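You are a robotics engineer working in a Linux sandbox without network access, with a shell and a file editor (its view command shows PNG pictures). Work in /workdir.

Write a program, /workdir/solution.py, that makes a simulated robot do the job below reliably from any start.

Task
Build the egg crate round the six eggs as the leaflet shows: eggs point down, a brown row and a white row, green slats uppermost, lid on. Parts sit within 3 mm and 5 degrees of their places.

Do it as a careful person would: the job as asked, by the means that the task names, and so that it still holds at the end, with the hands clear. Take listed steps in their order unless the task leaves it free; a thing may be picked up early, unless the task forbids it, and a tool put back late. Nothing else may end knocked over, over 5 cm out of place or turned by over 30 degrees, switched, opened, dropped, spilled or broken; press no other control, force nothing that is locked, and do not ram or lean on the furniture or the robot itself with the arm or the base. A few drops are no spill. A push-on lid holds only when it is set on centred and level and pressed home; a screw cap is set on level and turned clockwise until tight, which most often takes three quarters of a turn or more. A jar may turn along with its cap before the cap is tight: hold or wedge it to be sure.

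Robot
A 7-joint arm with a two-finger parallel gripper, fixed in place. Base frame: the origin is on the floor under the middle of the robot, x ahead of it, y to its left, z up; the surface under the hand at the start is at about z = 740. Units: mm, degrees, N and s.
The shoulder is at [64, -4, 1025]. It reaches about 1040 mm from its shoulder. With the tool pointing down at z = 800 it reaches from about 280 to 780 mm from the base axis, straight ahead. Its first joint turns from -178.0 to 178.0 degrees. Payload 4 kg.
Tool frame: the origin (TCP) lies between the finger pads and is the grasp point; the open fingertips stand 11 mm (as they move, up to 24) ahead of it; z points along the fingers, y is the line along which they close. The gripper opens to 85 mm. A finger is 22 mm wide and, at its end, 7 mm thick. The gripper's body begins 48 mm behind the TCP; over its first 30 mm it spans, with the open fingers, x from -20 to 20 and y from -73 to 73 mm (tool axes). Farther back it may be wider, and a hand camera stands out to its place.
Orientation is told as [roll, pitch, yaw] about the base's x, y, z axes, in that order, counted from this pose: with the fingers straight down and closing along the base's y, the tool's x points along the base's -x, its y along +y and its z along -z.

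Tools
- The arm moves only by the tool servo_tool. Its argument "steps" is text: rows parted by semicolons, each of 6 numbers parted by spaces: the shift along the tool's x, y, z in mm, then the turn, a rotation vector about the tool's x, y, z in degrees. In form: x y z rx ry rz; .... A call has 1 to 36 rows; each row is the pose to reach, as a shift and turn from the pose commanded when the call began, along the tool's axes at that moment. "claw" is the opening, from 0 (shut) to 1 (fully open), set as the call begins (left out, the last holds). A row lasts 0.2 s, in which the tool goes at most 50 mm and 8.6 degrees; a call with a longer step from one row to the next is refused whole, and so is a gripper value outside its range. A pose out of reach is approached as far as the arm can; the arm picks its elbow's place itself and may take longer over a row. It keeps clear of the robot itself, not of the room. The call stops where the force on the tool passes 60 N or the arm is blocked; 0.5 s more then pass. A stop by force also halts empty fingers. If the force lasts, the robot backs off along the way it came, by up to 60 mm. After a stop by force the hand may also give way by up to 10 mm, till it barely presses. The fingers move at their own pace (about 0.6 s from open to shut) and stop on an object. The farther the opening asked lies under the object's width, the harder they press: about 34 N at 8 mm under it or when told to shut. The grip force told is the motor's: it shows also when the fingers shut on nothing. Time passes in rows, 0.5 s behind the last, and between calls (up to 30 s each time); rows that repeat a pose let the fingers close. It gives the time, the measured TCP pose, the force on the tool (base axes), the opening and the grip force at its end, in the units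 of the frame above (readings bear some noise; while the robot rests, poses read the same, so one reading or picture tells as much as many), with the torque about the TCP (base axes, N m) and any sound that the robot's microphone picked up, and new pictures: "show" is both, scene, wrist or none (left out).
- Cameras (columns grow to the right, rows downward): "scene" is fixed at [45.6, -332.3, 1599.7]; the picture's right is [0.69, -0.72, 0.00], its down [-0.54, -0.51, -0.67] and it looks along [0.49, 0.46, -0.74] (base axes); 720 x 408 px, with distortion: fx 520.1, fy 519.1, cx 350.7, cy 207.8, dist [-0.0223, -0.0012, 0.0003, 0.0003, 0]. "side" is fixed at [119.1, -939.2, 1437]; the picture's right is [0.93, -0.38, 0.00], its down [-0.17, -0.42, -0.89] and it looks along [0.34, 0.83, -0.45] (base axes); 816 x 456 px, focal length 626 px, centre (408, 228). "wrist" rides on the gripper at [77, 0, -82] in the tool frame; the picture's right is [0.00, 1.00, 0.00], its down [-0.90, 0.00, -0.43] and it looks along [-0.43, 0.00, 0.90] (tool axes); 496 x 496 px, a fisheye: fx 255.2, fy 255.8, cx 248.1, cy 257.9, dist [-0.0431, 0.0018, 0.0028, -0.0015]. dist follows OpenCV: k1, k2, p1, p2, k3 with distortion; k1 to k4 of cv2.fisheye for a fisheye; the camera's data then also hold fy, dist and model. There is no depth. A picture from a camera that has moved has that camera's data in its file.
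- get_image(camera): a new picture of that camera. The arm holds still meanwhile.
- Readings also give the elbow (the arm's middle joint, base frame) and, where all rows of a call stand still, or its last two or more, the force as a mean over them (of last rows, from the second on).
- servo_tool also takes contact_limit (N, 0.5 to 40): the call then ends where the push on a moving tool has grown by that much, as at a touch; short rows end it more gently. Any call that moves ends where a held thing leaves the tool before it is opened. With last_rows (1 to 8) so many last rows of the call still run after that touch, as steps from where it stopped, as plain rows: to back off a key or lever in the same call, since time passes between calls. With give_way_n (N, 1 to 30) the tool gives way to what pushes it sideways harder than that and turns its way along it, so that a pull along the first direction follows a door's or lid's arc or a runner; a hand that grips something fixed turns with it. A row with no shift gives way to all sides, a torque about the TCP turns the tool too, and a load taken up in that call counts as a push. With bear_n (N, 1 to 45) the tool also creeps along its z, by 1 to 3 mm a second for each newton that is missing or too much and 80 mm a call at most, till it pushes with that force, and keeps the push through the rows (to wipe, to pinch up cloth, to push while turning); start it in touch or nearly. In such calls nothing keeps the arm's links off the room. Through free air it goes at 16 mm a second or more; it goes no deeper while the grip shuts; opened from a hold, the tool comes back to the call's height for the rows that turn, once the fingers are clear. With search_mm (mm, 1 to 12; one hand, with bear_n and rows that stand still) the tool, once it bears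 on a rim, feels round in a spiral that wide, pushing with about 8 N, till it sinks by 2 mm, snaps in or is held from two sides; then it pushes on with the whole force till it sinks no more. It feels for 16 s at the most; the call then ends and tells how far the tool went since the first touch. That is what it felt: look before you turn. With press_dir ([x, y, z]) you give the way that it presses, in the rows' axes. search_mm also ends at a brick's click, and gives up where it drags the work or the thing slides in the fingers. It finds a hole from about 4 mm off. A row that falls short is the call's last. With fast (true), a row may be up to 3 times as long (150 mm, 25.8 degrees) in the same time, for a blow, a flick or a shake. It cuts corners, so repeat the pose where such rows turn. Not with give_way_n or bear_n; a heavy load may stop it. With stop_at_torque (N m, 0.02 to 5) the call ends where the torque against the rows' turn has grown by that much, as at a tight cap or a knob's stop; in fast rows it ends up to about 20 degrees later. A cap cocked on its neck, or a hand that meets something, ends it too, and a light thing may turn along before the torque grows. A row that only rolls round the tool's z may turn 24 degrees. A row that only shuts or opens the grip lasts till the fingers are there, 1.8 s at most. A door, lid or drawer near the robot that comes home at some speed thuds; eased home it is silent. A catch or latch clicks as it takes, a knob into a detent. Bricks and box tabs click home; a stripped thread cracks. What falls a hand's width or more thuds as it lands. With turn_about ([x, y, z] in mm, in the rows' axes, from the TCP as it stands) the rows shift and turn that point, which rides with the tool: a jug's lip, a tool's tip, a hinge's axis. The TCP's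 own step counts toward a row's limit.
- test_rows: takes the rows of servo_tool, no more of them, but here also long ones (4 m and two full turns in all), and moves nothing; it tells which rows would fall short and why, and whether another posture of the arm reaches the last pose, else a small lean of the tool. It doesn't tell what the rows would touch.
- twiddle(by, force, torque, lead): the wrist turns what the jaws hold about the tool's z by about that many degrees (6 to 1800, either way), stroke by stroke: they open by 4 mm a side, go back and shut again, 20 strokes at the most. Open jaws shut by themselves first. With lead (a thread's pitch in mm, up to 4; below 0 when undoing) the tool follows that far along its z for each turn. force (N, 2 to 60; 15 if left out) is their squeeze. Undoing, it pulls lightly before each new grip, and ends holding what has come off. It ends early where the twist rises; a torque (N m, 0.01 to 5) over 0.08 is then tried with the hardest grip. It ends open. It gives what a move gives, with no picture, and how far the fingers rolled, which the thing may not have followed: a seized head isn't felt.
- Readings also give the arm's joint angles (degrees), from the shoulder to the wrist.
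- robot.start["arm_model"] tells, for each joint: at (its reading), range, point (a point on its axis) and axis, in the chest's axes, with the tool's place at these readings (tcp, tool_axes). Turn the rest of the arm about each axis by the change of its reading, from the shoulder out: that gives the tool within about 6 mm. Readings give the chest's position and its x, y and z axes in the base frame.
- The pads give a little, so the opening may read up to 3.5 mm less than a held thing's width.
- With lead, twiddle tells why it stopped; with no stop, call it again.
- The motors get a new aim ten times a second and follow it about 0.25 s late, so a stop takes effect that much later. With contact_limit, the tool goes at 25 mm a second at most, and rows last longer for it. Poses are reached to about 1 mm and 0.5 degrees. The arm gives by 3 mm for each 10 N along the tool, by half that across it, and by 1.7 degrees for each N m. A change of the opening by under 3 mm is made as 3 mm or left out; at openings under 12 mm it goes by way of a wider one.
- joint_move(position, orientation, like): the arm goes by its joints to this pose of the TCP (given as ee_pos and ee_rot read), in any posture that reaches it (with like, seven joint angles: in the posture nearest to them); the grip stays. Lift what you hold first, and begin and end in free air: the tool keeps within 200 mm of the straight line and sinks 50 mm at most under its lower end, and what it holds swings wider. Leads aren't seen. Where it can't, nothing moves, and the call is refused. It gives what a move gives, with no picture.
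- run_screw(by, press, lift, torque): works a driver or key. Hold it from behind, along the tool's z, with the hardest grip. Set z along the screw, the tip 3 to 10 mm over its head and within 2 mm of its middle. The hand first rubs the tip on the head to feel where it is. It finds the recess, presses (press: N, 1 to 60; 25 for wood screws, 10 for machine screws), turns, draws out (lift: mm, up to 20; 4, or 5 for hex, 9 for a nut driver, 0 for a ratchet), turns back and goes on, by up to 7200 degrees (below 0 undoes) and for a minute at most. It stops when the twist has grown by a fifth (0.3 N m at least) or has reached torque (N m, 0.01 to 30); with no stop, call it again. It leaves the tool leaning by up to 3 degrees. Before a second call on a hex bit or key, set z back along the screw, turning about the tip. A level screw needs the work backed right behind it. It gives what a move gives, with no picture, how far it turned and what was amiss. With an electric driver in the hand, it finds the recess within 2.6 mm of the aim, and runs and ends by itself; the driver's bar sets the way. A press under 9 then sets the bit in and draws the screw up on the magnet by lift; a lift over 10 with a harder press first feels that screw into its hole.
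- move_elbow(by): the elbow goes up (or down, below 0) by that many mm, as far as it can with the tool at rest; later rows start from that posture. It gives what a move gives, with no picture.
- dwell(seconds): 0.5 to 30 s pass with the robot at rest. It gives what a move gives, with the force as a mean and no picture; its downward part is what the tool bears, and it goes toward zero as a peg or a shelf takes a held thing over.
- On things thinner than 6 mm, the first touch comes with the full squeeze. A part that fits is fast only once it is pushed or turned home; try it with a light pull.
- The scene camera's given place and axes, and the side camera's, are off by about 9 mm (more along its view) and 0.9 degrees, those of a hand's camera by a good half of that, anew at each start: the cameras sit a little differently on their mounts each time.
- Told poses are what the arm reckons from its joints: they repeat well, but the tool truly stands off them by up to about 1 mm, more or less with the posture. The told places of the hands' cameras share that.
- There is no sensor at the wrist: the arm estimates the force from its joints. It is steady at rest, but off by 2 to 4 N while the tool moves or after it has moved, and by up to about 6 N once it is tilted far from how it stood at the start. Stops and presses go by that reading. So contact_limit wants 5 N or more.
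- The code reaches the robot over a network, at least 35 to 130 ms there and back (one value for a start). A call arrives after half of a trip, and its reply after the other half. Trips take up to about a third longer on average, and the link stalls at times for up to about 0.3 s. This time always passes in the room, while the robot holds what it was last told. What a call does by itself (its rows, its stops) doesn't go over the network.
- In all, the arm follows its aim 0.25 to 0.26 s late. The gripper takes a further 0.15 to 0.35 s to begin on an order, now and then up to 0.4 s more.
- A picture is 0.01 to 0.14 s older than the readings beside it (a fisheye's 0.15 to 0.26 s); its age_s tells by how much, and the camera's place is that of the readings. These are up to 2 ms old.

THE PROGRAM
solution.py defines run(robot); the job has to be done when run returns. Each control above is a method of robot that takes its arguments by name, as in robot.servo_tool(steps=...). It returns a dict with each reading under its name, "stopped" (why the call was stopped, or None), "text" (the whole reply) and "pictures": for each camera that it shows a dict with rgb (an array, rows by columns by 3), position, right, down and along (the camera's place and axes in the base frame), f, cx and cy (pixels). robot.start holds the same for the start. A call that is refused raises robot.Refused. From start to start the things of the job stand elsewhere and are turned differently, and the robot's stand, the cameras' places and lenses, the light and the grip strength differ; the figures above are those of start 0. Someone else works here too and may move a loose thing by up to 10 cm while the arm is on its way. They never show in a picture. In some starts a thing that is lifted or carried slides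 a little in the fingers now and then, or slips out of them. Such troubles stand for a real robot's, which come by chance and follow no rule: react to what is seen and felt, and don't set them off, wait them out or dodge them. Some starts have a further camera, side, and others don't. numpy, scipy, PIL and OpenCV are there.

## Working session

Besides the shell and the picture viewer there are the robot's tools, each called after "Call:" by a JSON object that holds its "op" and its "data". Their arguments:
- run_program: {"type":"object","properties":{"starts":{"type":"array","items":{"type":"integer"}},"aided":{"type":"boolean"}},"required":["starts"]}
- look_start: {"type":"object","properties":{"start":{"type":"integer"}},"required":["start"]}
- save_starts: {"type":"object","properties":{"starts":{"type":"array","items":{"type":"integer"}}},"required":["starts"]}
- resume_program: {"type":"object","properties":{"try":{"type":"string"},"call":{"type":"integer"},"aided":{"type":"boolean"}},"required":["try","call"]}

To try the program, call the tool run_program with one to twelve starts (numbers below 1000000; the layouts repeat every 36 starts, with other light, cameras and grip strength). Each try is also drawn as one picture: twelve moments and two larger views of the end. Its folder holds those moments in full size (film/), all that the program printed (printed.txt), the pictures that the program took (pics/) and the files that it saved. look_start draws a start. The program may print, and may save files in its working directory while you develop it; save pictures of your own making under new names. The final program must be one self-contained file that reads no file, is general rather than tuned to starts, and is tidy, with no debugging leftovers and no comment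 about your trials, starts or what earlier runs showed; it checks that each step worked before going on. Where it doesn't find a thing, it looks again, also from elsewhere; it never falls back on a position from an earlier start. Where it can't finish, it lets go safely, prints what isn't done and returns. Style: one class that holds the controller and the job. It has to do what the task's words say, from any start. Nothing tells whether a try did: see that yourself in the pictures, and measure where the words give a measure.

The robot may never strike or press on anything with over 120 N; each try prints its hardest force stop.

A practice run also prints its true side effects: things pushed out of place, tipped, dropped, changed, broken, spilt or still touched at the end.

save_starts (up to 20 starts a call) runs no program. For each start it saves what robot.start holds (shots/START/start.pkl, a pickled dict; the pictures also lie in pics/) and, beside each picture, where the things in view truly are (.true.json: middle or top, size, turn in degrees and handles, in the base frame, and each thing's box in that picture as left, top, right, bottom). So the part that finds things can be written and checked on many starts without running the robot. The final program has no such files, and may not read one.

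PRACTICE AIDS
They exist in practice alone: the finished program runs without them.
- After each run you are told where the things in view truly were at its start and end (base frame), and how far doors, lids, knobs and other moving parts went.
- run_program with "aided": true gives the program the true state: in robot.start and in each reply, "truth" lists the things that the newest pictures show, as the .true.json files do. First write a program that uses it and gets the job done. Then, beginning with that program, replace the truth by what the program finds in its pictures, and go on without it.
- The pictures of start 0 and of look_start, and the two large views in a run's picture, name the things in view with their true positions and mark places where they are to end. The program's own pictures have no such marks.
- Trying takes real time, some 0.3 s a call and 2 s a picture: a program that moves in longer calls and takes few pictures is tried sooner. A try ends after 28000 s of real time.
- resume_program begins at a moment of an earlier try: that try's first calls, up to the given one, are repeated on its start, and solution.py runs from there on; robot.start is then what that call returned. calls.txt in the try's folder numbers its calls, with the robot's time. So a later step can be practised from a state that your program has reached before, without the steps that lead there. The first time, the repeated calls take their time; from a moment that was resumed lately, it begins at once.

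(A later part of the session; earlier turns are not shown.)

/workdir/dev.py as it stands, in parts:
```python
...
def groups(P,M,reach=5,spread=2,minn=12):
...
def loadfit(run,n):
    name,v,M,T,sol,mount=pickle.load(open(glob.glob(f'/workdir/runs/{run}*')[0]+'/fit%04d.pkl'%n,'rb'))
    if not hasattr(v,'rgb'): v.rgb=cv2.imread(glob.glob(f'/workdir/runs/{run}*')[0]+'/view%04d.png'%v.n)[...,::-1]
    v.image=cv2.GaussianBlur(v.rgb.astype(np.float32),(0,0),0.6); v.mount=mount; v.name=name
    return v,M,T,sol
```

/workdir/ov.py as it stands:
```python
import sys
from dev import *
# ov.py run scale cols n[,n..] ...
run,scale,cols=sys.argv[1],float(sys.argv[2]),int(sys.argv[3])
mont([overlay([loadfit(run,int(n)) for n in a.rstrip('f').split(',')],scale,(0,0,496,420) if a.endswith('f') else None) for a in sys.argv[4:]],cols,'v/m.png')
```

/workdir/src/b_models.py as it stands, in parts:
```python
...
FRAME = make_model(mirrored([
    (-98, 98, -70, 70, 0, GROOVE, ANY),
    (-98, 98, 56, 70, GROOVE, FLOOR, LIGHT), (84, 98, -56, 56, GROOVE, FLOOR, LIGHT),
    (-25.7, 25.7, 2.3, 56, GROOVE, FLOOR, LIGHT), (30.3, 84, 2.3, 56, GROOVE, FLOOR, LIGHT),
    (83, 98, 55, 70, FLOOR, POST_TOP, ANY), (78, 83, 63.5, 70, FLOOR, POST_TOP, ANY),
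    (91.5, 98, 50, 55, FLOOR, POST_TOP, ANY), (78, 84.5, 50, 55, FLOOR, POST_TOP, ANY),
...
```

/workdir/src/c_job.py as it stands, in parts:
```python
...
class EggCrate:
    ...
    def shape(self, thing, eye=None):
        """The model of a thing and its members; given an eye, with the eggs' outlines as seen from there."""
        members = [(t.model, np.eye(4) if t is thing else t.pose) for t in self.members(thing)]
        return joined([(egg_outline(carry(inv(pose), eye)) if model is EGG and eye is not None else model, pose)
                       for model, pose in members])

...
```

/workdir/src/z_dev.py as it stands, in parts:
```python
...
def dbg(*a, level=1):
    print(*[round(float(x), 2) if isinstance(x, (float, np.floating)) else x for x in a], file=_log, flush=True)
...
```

```bash
cd /workdir; grep 'gripped .* egg' runs/012_start*/dbg.txt | awk '{print $1,$4,$5}' | tr '\n' ';' | sed 's/runs.012_//g; s/.dbg.txt:gripped//g'; echo; for s in 4 12 13; do echo "#### $s";  awk '/===== lid/{n++} n>=1' runs/012_start$s/dbg.txt | grep -v -E 'after|TRUTH' | cut -c1-170; done; awk '/===== long plain/{n++} n==1' runs/012_start4/dbg.txt | head -22 | cut -c1-170
```

```text
start12 42.3 3.5;start12 42.3 5.0;start12 42.3 7.6;start12 42.3 6.8;start12 42.3 5.4;start12 41.6 3.7;start12 41.6 2.7;start12 41.6 3.6;start12 42.0 3.1;start12 42.0 4.7;start12 42.0 9.2;start13 42.3 5.2;start13 42.3 3.8;start13 42.3 5.6;start13 42.3 3.8;start13 42.1 3.5;start13 42.1 2.7;start13 42.8 5.9;start13 42.8 6.0;start13 42.8 7.0;start22 42.4 3.5;start22 42.4 4.7;start22 42.4 5.2;start22 42.9 5.4;start22 42.1 3.4;start22 42.1 4.2;start22 42.1 2.8;start22 43.2 6.2;start22 42.9 4.8;start22 42.9 4.4;start22 42.9 4.8;start22 42.9 4.3;start22 42.9 4.8;start22 42.9 4.7;start4 42.9 12.5;start4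 42.9 9.9;start4 42.9 10.5;start4 42.0 7.2;start4 42.9 11.6;start4 42.9 7.4;
#### 4
===== lid 674.5
GRIP lid 35 35 0
move [590.14 694.24 824.53] -153 err [-0.42  0.37  0.96  0.17 -0.14 -0.17] st 720 t 680.2
  fit 209 view 128 lid [ 1.76  1.46 -0.61  0.02 -0.02  0.16] share 0.93/154
move [588.24 693.01 795.91] -153 err [-0.55  0.26  0.48  0.05 -0.22 -0.04] st 716 t 681.3
gripped lid 16.1 36.6 [-0.48  0.31 -0.01  0.04  0.11 -0.04]
move [588.26 693.1  823.94] -153 err [-0.15  0.06  0.43  0.04  0.01 -0.04] st 718 t 687.9
  fit 210 view 129 lid [ 0.72  0.05 -0.02 -0.04 -0.04  0.02] share 0.83/149
move [636.5  100.48 899.27] -91 err [ 0.08 -0.79 -1.32 -0.01  0.06 -0.1 ] st 593 t 693.7
  fit 211 view 130 frame [-0.61 -0.01  0.08  0.    0.01  0.35] share 0.69/159
  fit 212 view 130 lid [ 2.28  0.09 -0.18  0.01 -0.2  -0.08] share 0.48/150
move [638.31 233.33 884.47] -90 err [ 0.02 -1.12  0.59 -0.25 -0.15  0.13] st 590 t 695.7
  fit 213 view 131 lid [ 0.02 -0.08 -0.05 -0.03 -0.04 -0.13] share 0.48/148
move [638.26 233.4  869.34] -90 err [ 1.33 -0.46 -0.85 -0.17 -0.03  0.2 ] st 587 t 696.8
work 10.8 at [-0.48 -0.07  5.39  0.06  0.06  0.01] F [-1.1, 1.4, 8.4] [0.23, 0.05, -0.22]
wiggled 16.09
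work 12.1 at [0.25 0.29 4.02 0.06 0.16 0.21] F [-1.9, -0.7, 7.5] [0.34, -0.01, -0.21]
wiggled 12.87
work 8.9 at [ 0.35 -0.35 -1.92 -0.03 -0.15  0.16] F [-0.3, -1.2, -1.6] [0.27, -0.02, 0.09]
work 6.3 at [ 0.78  0.25 -1.73 -0.03 -0.05  0.16] F [0.6, -0.2, -1.6] [0.03, 0.12, 0.06]
down [ 0.32  0.29  1.79 -0.11  0.05  0.22] [0.0, 0.4, 6.2]
move [638.28 233.33 897.53] -90 err [-1.25  0.12  0.86  0.13  0.1  -0.13] st 593 t 718.5
  fit 214 view 132 frame [0. 0. 0. 0. 0. 0.] share 0.00/0
sweep frame [670.52 312.5  739.37] -90.42 0.08
  fit 215 view 132 frame [ 0.14 -0.86 -0.08 -0.01 -0.   -1.01] share 0.11/340
  fit 216 view 132 lid [-1.57  0.39 -1.66 -0.08  0.31  0.02] share 0.98/129
LEFT lid [-1.57  0.39 -1.66 -0.08  0.31  0.02] 0.98 129
move [638.45 240.41 893.08] -90 err [-0.64  0.56  0.68  0.1   0.19 -0.04] st 631 t 721.3
STOPPED stopped in row 15: the force on the tool changed by as much as was asked; the commanded pose now lies on the row's line, as far along as the tool got [637.7, 239.
pressed [ 0.84 -0.79 -8.11  0.02  0.   -0.12] [-2.4, 1.0, 2.9]
move [638.5  240.39 928.09] -90 err [-0.06  0.7   0.39 -0.2   0.   -0.1 ] st 642 t 725.9
move [551.54 203.05 992.3 ] -157 err [ 0.98  0.35  0.89  0.14 -0.09  0.02] st 498 t 729.7
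  fit 217 view 133 lid [-1.81  1.33 -1.45 -0.79  0.26  0.1 ] share 0.94/243
#### 12
===== lid 577.0
GRIP lid 55 40 0
move [710.66 696.96 822.56] -148 err [-1.   -0.03  0.06 -0.06  0.1  -0.12] st 712 t 583.0
  fit 162 view 97 lid [ 2.3   0.85 -0.48  0.01 -0.01  0.17] share 0.77/148
move [708.28 696.38 794.1 ] -148 err [-0.49 -0.14  0.34  0.    0.18  0.07] st 712 t 585.1
gripped lid 16.1 26.4 [-0.87  0.14  0.39 -0.16 -0.05  0.17]
move [708.25 696.39 822.08] -148 err [-0.39  0.46  0.28 -0.18 -0.15  0.11] st 710 t 592.4
  fit 163 view 98 lid [-1.12  0.02 -0.3   0.07 -0.21 -0.25] share 0.57/151
move [649.98  83.93 896.59] -83 err [-0.13  0.61 -0.03 -0.01 -0.11 -0.12] st 646 t 598.5
  fit 164 view 99 frame [ 0.25  0.19 -0.11 -0.   -0.01  0.24] share 0.55/131
  fit 165 view 99 lid [-0.01  0.01 -0.07 -0.03 -0.   -0.05] share 0.55/151
move [634.36 212.78 881.47] -82 err [ 0.24  0.4   0.29 -0.21 -0.09  0.1 ] st 610 t 600.5
  fit 166 view 100 lid [-0.01 -0.01 -0.01  0.02  0.04 -0.02] share 0.54/152
move [634.31 212.75 866.31] -82 err [ 0.14  0.17 -0.31  0.13 -0.18 -0.2 ] st 610 t 601.7
work 10.8 at [-0.2  -0.1   0.88 -0.02  0.29  0.21] F [-0.7, -0.7, 1.5] [0.11, -0.01, 0.19]
work 7.7 at [-0.12  0.22  1.14 -0.02  0.39  0.11] F [0.2, -1.4, 4.0] [0.06, 0.19, 0.23]
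work 6.3 at [ 0.03 -0.2   0.71 -0.02  0.39  0.11] F [-0.2, -1.1, 3.7] [-0.04, 0.16, 0.31]
down [0.53 0.13 4.98 0.04 0.29 0.23] [-2.4, -2.0, 12.9]
move [634.34 212.8  894.53] -82 err [-0.22  0.61 -0.43  0.21  0.25 -0.17] st 611 t 610.5
  fit 167 view 101 frame [0. 0. 0. 0. 0. 0.] share 0.00/0
sweep frame [609.7  327.49 739.99] -82.72 0.08
  fit 168 view 101 frame [-5.16 -2.24  0.07 -0.    0.    1.61] share 0.09/347
  fit 169 view 101 lid [ 0.06 -0.    5.47 -0.02  3.86  0.13] share 0.51/144
LEFT lid [ 0.06 -0.    5.47 -0.02  3.86  0.13] 0.51 144
move [632.22 229.39 893.85] -83 err [ 0.12  0.39 -0.33 -0.14  0.11 -0.09] st 629 t 614.3
STOPPED stopped in row 13: the force on the tool changed by as much as was asked; the commanded pose now lies on the row's line, as far along as the tool got [632.4, 229.
pressed [  2.88   0.24 -13.6   -0.3   -0.3   -0.02] [-1.5, -1.4, 3.0]
move [632.22 229.4  928.78] -83 err [-0.76  0.1   0.76  0.26  0.4   0.2 ] st 640 t 618.6
move [ 540.28  196.06 1002.02] -158 err [ 0.37  0.57  0.26  0.22 -0.28  0.17] st 492 t 622.6
  fit 170 view 102 lid [-0.03  0.79  5.   -0.92  0.84  0.27] share 0.39/254
#### 13
===== lid 583.0
GRIP lid 55 40 0
move [692.34 695.98 821.6 ] -157 err [-0.25 -1.04 -0.53  0.3  -0.07  0.03] st 718 t 588.9
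  fit 170 view 100 lid [-0.37  0.82 -0.21  0.02 -0.   -0.13] share 0.76/141
move [692.47 695.11 793.38] -157 err [ 7.24 -2.17 -4.17  0.61  0.34  0.1 ] st 720 t 590.0
TROUBLE lid the arm fell short 590.0
move [692.32 697.36 831.74] -156 err [-7.01  1.68  3.98 -0.68 -0.3   0.06] st 717 t 591.2
FAILED the arm fell short
===== long plain slat 340.2
GRIP long plain slat (15, 0, 0)
move [485.27 471.89 825.58] -95 err [ 0.22 -0.1   0.35 -0.17  0.11 -0.12] st 582 t 347.8
  fit 102 view 63 long rack [ 0.49  0.2   0.23  0.03  0.01 -0.05] share 0.83/824
  fit 103 view 63 long plain slat [ 0.02  0.09  0.   -0.    0.    0.08] share 0.89/114
move [485.53 471.31 800.74] -95 err [ 0.21 -0.63 -0.63 -0.15  0.09 -0.1 ] st 578 t 349.1
gripped long plain slat 5.9 35.5 [ 0.15  0.25 -0.14  0.05 -0.32  0.01]
move [485.48 471.37 830.77] -94 err [ 0.68  0.07 -0.47  0.05 -0.32  0.01] st 583 t 354.4
  TRUTH long slat off [  1.4    9.08 -45.04] tilt 90 w 0.0 t 354.4
  fit 104 view 64 long plain slat [ 0.   -0.39  0.   -0.01  0.    0.13] share 0.07/78
STOPPED stopped in row 1: the held thing left the tool; the commanded pose is now the measured one [486.2, 471.7, 836.5] [-1.5, 0.4, -1.1] 0.0 t 355.0
TROUBLE long plain slat the arm stopped in row 1: the held thing left the tool; the commanded pose is now the measured one 355.0
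   after long slat [495.0, 476.0, 763.0] -91.0 90
   after short slat [562.0, 23.0, 763.0] -88.0 0
   after long slat [530.0, 475.0, 763.0] -94.0 0
   after short slat [606.0, 25.0, 763.0] -88.0 0
   after long slat [574.0, 471.0, 763.0] -94.0 0
   after short slat [650.0, 26.0, 763.0] -88.0 0
   after long slat [618.0, 468.0, 763.0] -94.0 0
   after short slat [694.0, 27.0, 763.0] -88.0 0
move [486.2  471.74 866.5 ] -94 err [ 0.06 -0.01  0.02  0.1  -0.1   0.  ] st 592 t 356.3
move [495.69 409.79 920.21] -136 err [-0.1  -0.49  0.08  0.09  0.    0.18] st 526 t 359.0
```

View /workdir/runs/012_start12/film.png

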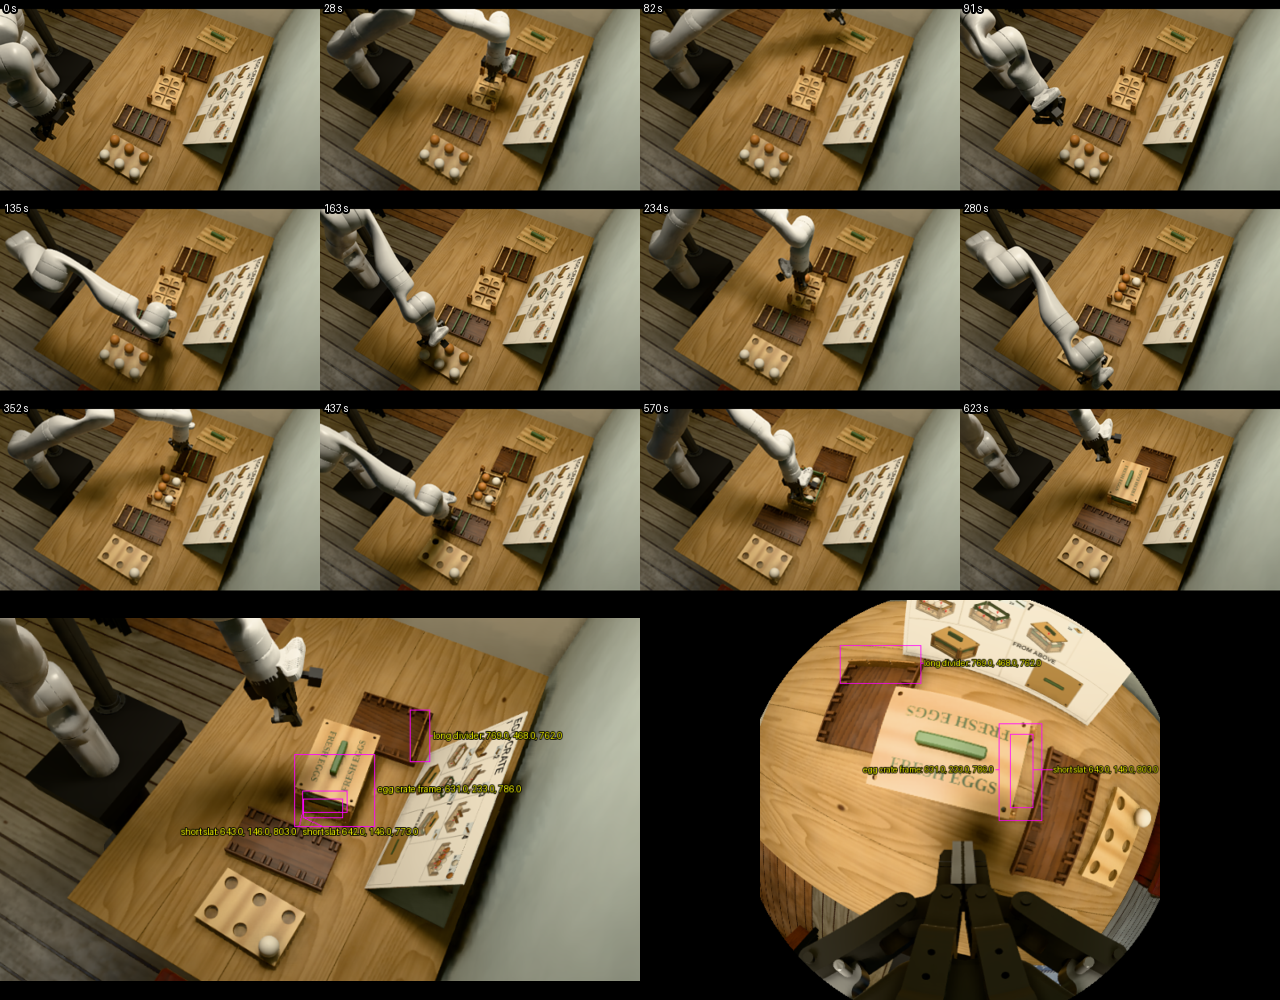

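```bash
cd /workdir; awk '/===== lid/{n++} n>=1' runs/012_start22/dbg.txt | grep -v -E 'after|TRUTH|^move' | cut -c1-150; awk '/===== long green/{n++} n==2' runs/012_start4/dbg.txt | grep -v after | head -12 | cut -c1-150; python3 ov.py 012_start4 1.3 4 210f 211,212f 216f 217f; cp v/m.png v/m1.png; python3 - <<'E'
import cv2,glob,numpy as np
a=cv2.imread('v/m1.png'); f=sorted(glob.glob('runs/012_start13/film/*')); print(f)
b=cv2.imread('runs/012_start13/film.png')[600:]; c=cv2.imread('runs/012_start4/film.png')[600:]
b=np.hstack([b,c]); b=cv2.resize(b,(a.shape[1],int(b.shape[0]*a.shape[1]/b.shape[1])))
cv2.imwrite('v/m.png',np.vstack([a,b]))
E
```

```text
===== lid 648.5
GRIP lid 35 10 0
  fit 179 view 107 lid [ 0.31  0.97 -0.22  0.   -0.01  0.14] share 0.95/144
gripped lid 15.9 24.2 [-0.03 -0.38  0.16 -0.12  0.2   0.07]
  fit 180 view 108 lid [-0.24  0.18  0.12  0.07  0.09  0.26] share 0.78/150
  fit 181 view 109 frame [-0.18  0.53 -0.05  0.   -0.    0.1 ] share 0.79/135
  fit 182 view 109 lid [ 0.08 -0.03  0.15 -0.01  0.03 -0.05] share 0.85/150
  fit 183 view 110 lid [-0.01  0.04  0.04 -0.01  0.    0.01] share 0.94/152
work 10.8 at [-0.6   0.26 -0.01  0.22  0.12  0.22] F [-3.0, -1.3, -0.2] [0.22, -0.23, -0.37]
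work 6.8 at [-0.03  0.05  0.2   0.22  0.12  0.22] F [-2.7, -1.2, -0.5] [0.16, -0.07, -0.21]
work 6.3 at [-0.13  0.07  0.29  0.22  0.12  0.22] F [-2.6, -1.0, -0.5] [0.16, -0.02, -0.19]
down [-0.46 -0.11 -1.61  0.14  0.12  0.17] [-1.5, -3.4, 2.8]
  fit 184 view 111 frame [0. 0. 0. 0. 0. 0.] share 0.00/0
sweep frame [662.9  284.9  740.02] -79.32 0.07
  fit 185 view 111 frame [ 4.85  0.44 -0.08 -0.    0.    0.1 ] share 0.23/137
  fit 186 view 111 lid [-0.63  0.1  -1.72  0.04  0.06  0.14] share 0.96/134
LEFT lid [-0.63  0.1  -1.72  0.04  0.06  0.14] 0.96 134
STOPPED stopped in row 17: the force on the tool changed by as much as was asked; the commanded pose now lies on the row's line, as far along as the t
pressed [ 1.26 -0.88 -7.06  0.2  -0.1  -0.02] [-3.4, -0.8, 4.2]
  fit 187 view 112 lid [-0.44  0.68 -1.44 -0.83  0.09  0.21] share 0.97/238
===== long green slat 489.1
GRIP long green slat (15, 0, 0)
move [617.74 461.57 824.66] -94 err [ 0.14  0.44  0.51  0.11  0.14 -0.04] st 678 t 492.8
  fit 146 view 88 long rack [-0.2  -0.07 -0.24 -0.04 -0.01  0.11] share 0.35/431
sweep long rack [486.66 477.98 739.37] -94.43 0.22
  fit 147 view 88 long rack [ 0.13 -0.18 -0.1  -0.03 -0.    0.16] share 0.35/427
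move [495.74 406.66 946.98] -137 err [-0.09 -0.11 -0.8   0.14  0.19 -0.07] st 534 t 497.6
  fit 148 view 89 long rack [ 0.28 -0.01  0.08  0.    0.   -0.09] share 0.57/729
move [617.73 461.06 824.77] -95 err [ 0.19  0.36 -0.09 -0.16 -0.12  0.08] st 678 t 500.9
  fit 149 view 90 long rack [-0.85  0.07 -0.39 -0.05 -0.01 -0.02] share 0.36/431
sweep long rack [486.62 477.7  739.37] -94.52 0.22
  fit 150 view 90 long rack [-0.56  0.09 -0.21 -0.02 -0.01 -0.01] share 0.30/430
['runs/012_start13/film/00_0s.png', 'runs/012_start13/film/01_28s.png', 'runs/012_start13/film/02_80s.png', 'runs/012_start13/film/03_103s.png', 'runs/012_start13/film/04_134s.png', 'runs/012_start13/film/05_172s.png', 'runs/012_start13/film/06_238s.png', 'runs/012_start13/film/07_273s.png', 'runs/012_start13/film/08_343s.png', 'runs/012_start13/film/09_426s.png', 'runs/012_start13/film/10_589s.png', 'runs/012_start13/film/11_591s.png']
```

View /workdir/v/m.png

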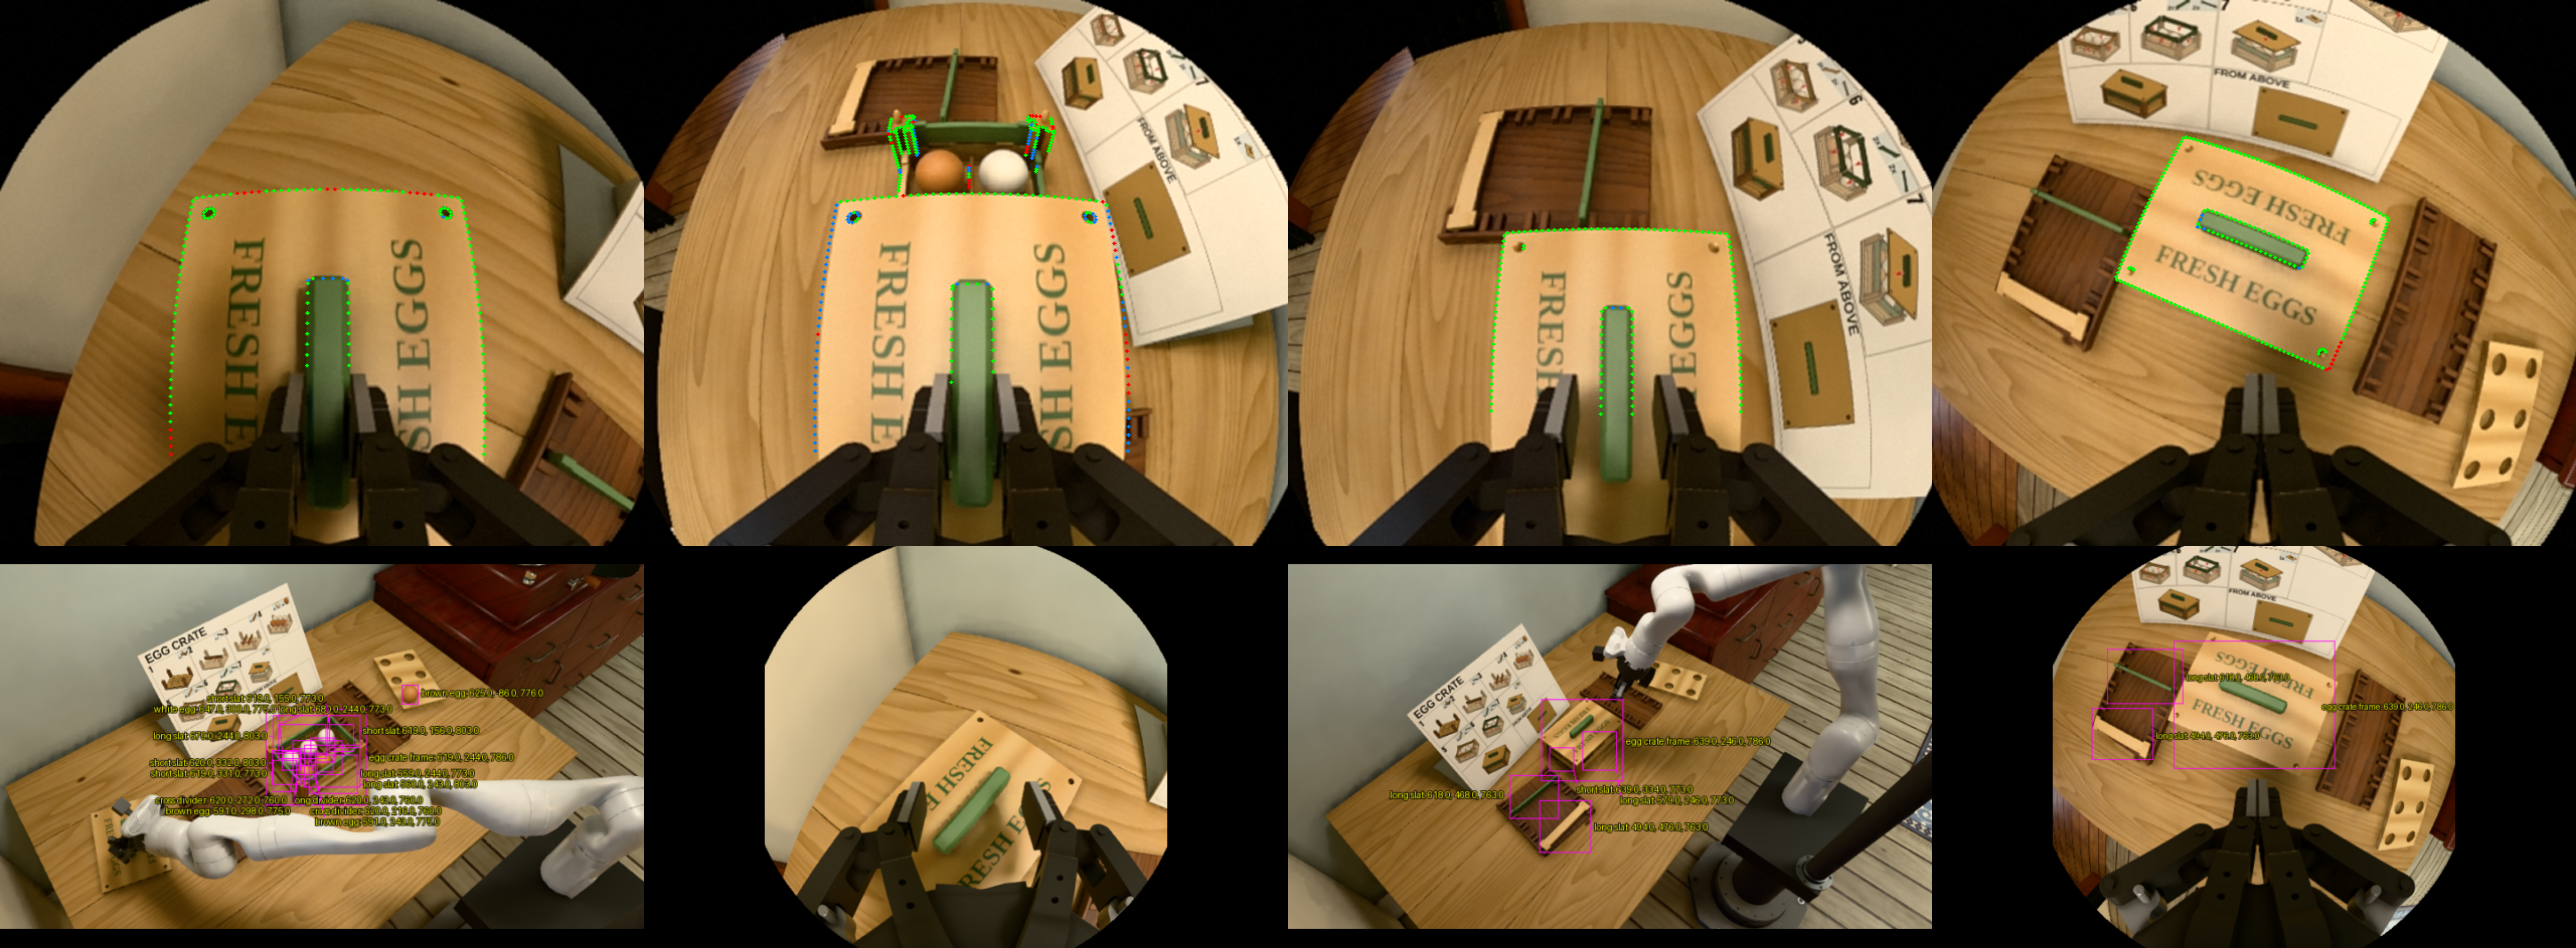

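```bash
cd /workdir; cat > r4.py <<'E'
from dev import *
import re
P=[]
for run in ('012_start4','012_start12','012_start13','012_start22'):
    for l in open(f'runs/{run}/dbg.txt'):
        m=re.match(r'\s+fit (\d+) view \d+ frame \[.*share (\S+)/(\d+)',l)
        if m and int(m[1])>15 and float(m[2])>0.7 and int(m[3])>400:
            v,M,T,sol=loadfit(run,int(m[1])); P.append((v,T,sol))
print(len(P)); groups(P,FRAME,minn=150)
E
python3 r4.py; grep -hE 'fit.* rack' runs/012_start*/dbg.txt | awk '{print $NF}' | tr '\n' ' '; python3 ov.py 012_start4 2 2 146f 148f
```

```text
55
   ('ring',) 4149 out -0.08 up 0.05 mad 0.18
   ('x', 13.0, 18.0) 206 out -0.13 up 0.09 mad 0.22
   ('x', 2.3, 18.0) 1330 out -0.11 up -0.09 mad 0.22
   ('x', 43.0, 18.0) 226 out -0.25 up -0.21 mad 0.17
   ('x', 50.0, 79.7) 571 out 0.15 up 0.16 mad 0.25
   ('x', 55.0, 79.7) 268 out 0.13 up 0.13 mad 0.28
   ('x', 56.5, 79.7) 260 out 0.11 up 0.12 mad 0.19
   ('x', 63.5, 79.7) 258 out 0.38 up 0.10 mad 0.17
   ('x', 70.0, 0.0) 431 out -0.43 up 0.28 mad 0.54
   ('x', 70.0, 18.0) 2588 out 0.08 up -0.31 mad 0.16
   ('x', 70.0, 79.7) 352 out 0.00 up -0.16 mad 0.22
   ('y', 25.7, 18.0) 994 out -0.04 up 0.58 mad 0.19
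   ('y', 30.3, 18.0) 834 out -0.13 up -0.26 mad 0.20
   ('y', 71.0, 18.0) 166 out -0.08 up 0.09 mad 0.17
   ('y', 78.0, 79.7) 507 out -0.10 up -0.40 mad 0.19
   ('y', 83.0, 79.7) 260 out 0.02 up -0.05 mad 0.26
   ('y', 84.5, 79.7) 281 out 0.21 up 0.00 mad 0.18
   ('y', 91.5, 79.7) 283 out 0.07 up -0.44 mad 0.16
   ('y', 98.0, 0.0) 194 out -0.89 up -0.49 mad 0.44
   ('y', 98.0, 18.0) 1945 out -0.08 up 0.13 mad 0.16
   ('y', 98.0, 79.7) 425 out -0.02 up 0.08 mad 0.20
   ('z', 78.0, 50.0) 1359 out 0.16 up 0.61 mad 0.87
   ('z', 78.0, 56.5) 1817 out -0.13 up 0.19 mad 0.17
   ('z', 78.0, 63.5) 1824 out -0.22 up 0.30 mad 0.29
   ('z', 78.0, 70.0) 1747 out -0.22 up -0.21 mad 0.16
   ('z', 84.5, 50.0) 1906 out 0.23 up -0.14 mad 0.21
   ('z', 91.5, 50.0) 2125 out 0.14 up -0.27 mad 0.34
   ('z', 98.0, 50.0) 2110 out 0.05 up -0.36 mad 0.22
   ('z', 98.0, 70.0) 274 out -0.22 up -0.40 mad 0.34
0.81/1039 0.86/1398 0.87/1127 0.84/995 0.81/1033 0.80/805 0.82/723 0.85/532 0.70/570 0.72/418 0.75/350 0.74/231 0.69/1011 0.72/1382 0.76/1041 0.75/1075 0.66/992 0.78/858 0.65/657 0.67/720 0.72/519 0.71/453 0.69/288 0.62/370 0.70/259 0.77/1006 0.78/1371 0.88/1286 0.82/1077 0.81/956 0.85/849 0.79/613 0.83/706 0.84/513 0.68/413 0.79/237 0.71/342 0.81/224 0.77/1016 0.77/1401 0.88/1056 0.85/1077 0.83/934 0.83/824 0.72/835 0.71/831 0.65/779 0.83/694 0.85/509 0.49/580 0.49/578 0.35/431 0.35/427 0.57/729 0.36/431 0.30/430 0.57/728 0.34/431 0.34/431 0.57/726 0.31/431 0.32/431 0.58/729 0.33/430 0.33/431 0.57/729 0.37/430 0.33/430 0.58/729 0.32/431 0.32/431 0.58/727 0.35/430 0.31/430 0.57/729 0.37/431 0.34/431 0.58/728 0.35/430 0.35/431 0.58/729 0.30/431 0.30/431 0.57/728 0.36/430 0.35/430 0.58/728 0.31/431 0.30/431 0.57/727 0.35/433 0.38/431 0.58/729 0.31/431 0.29/431 0.57/729 0.72/341 0.62/223 
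```

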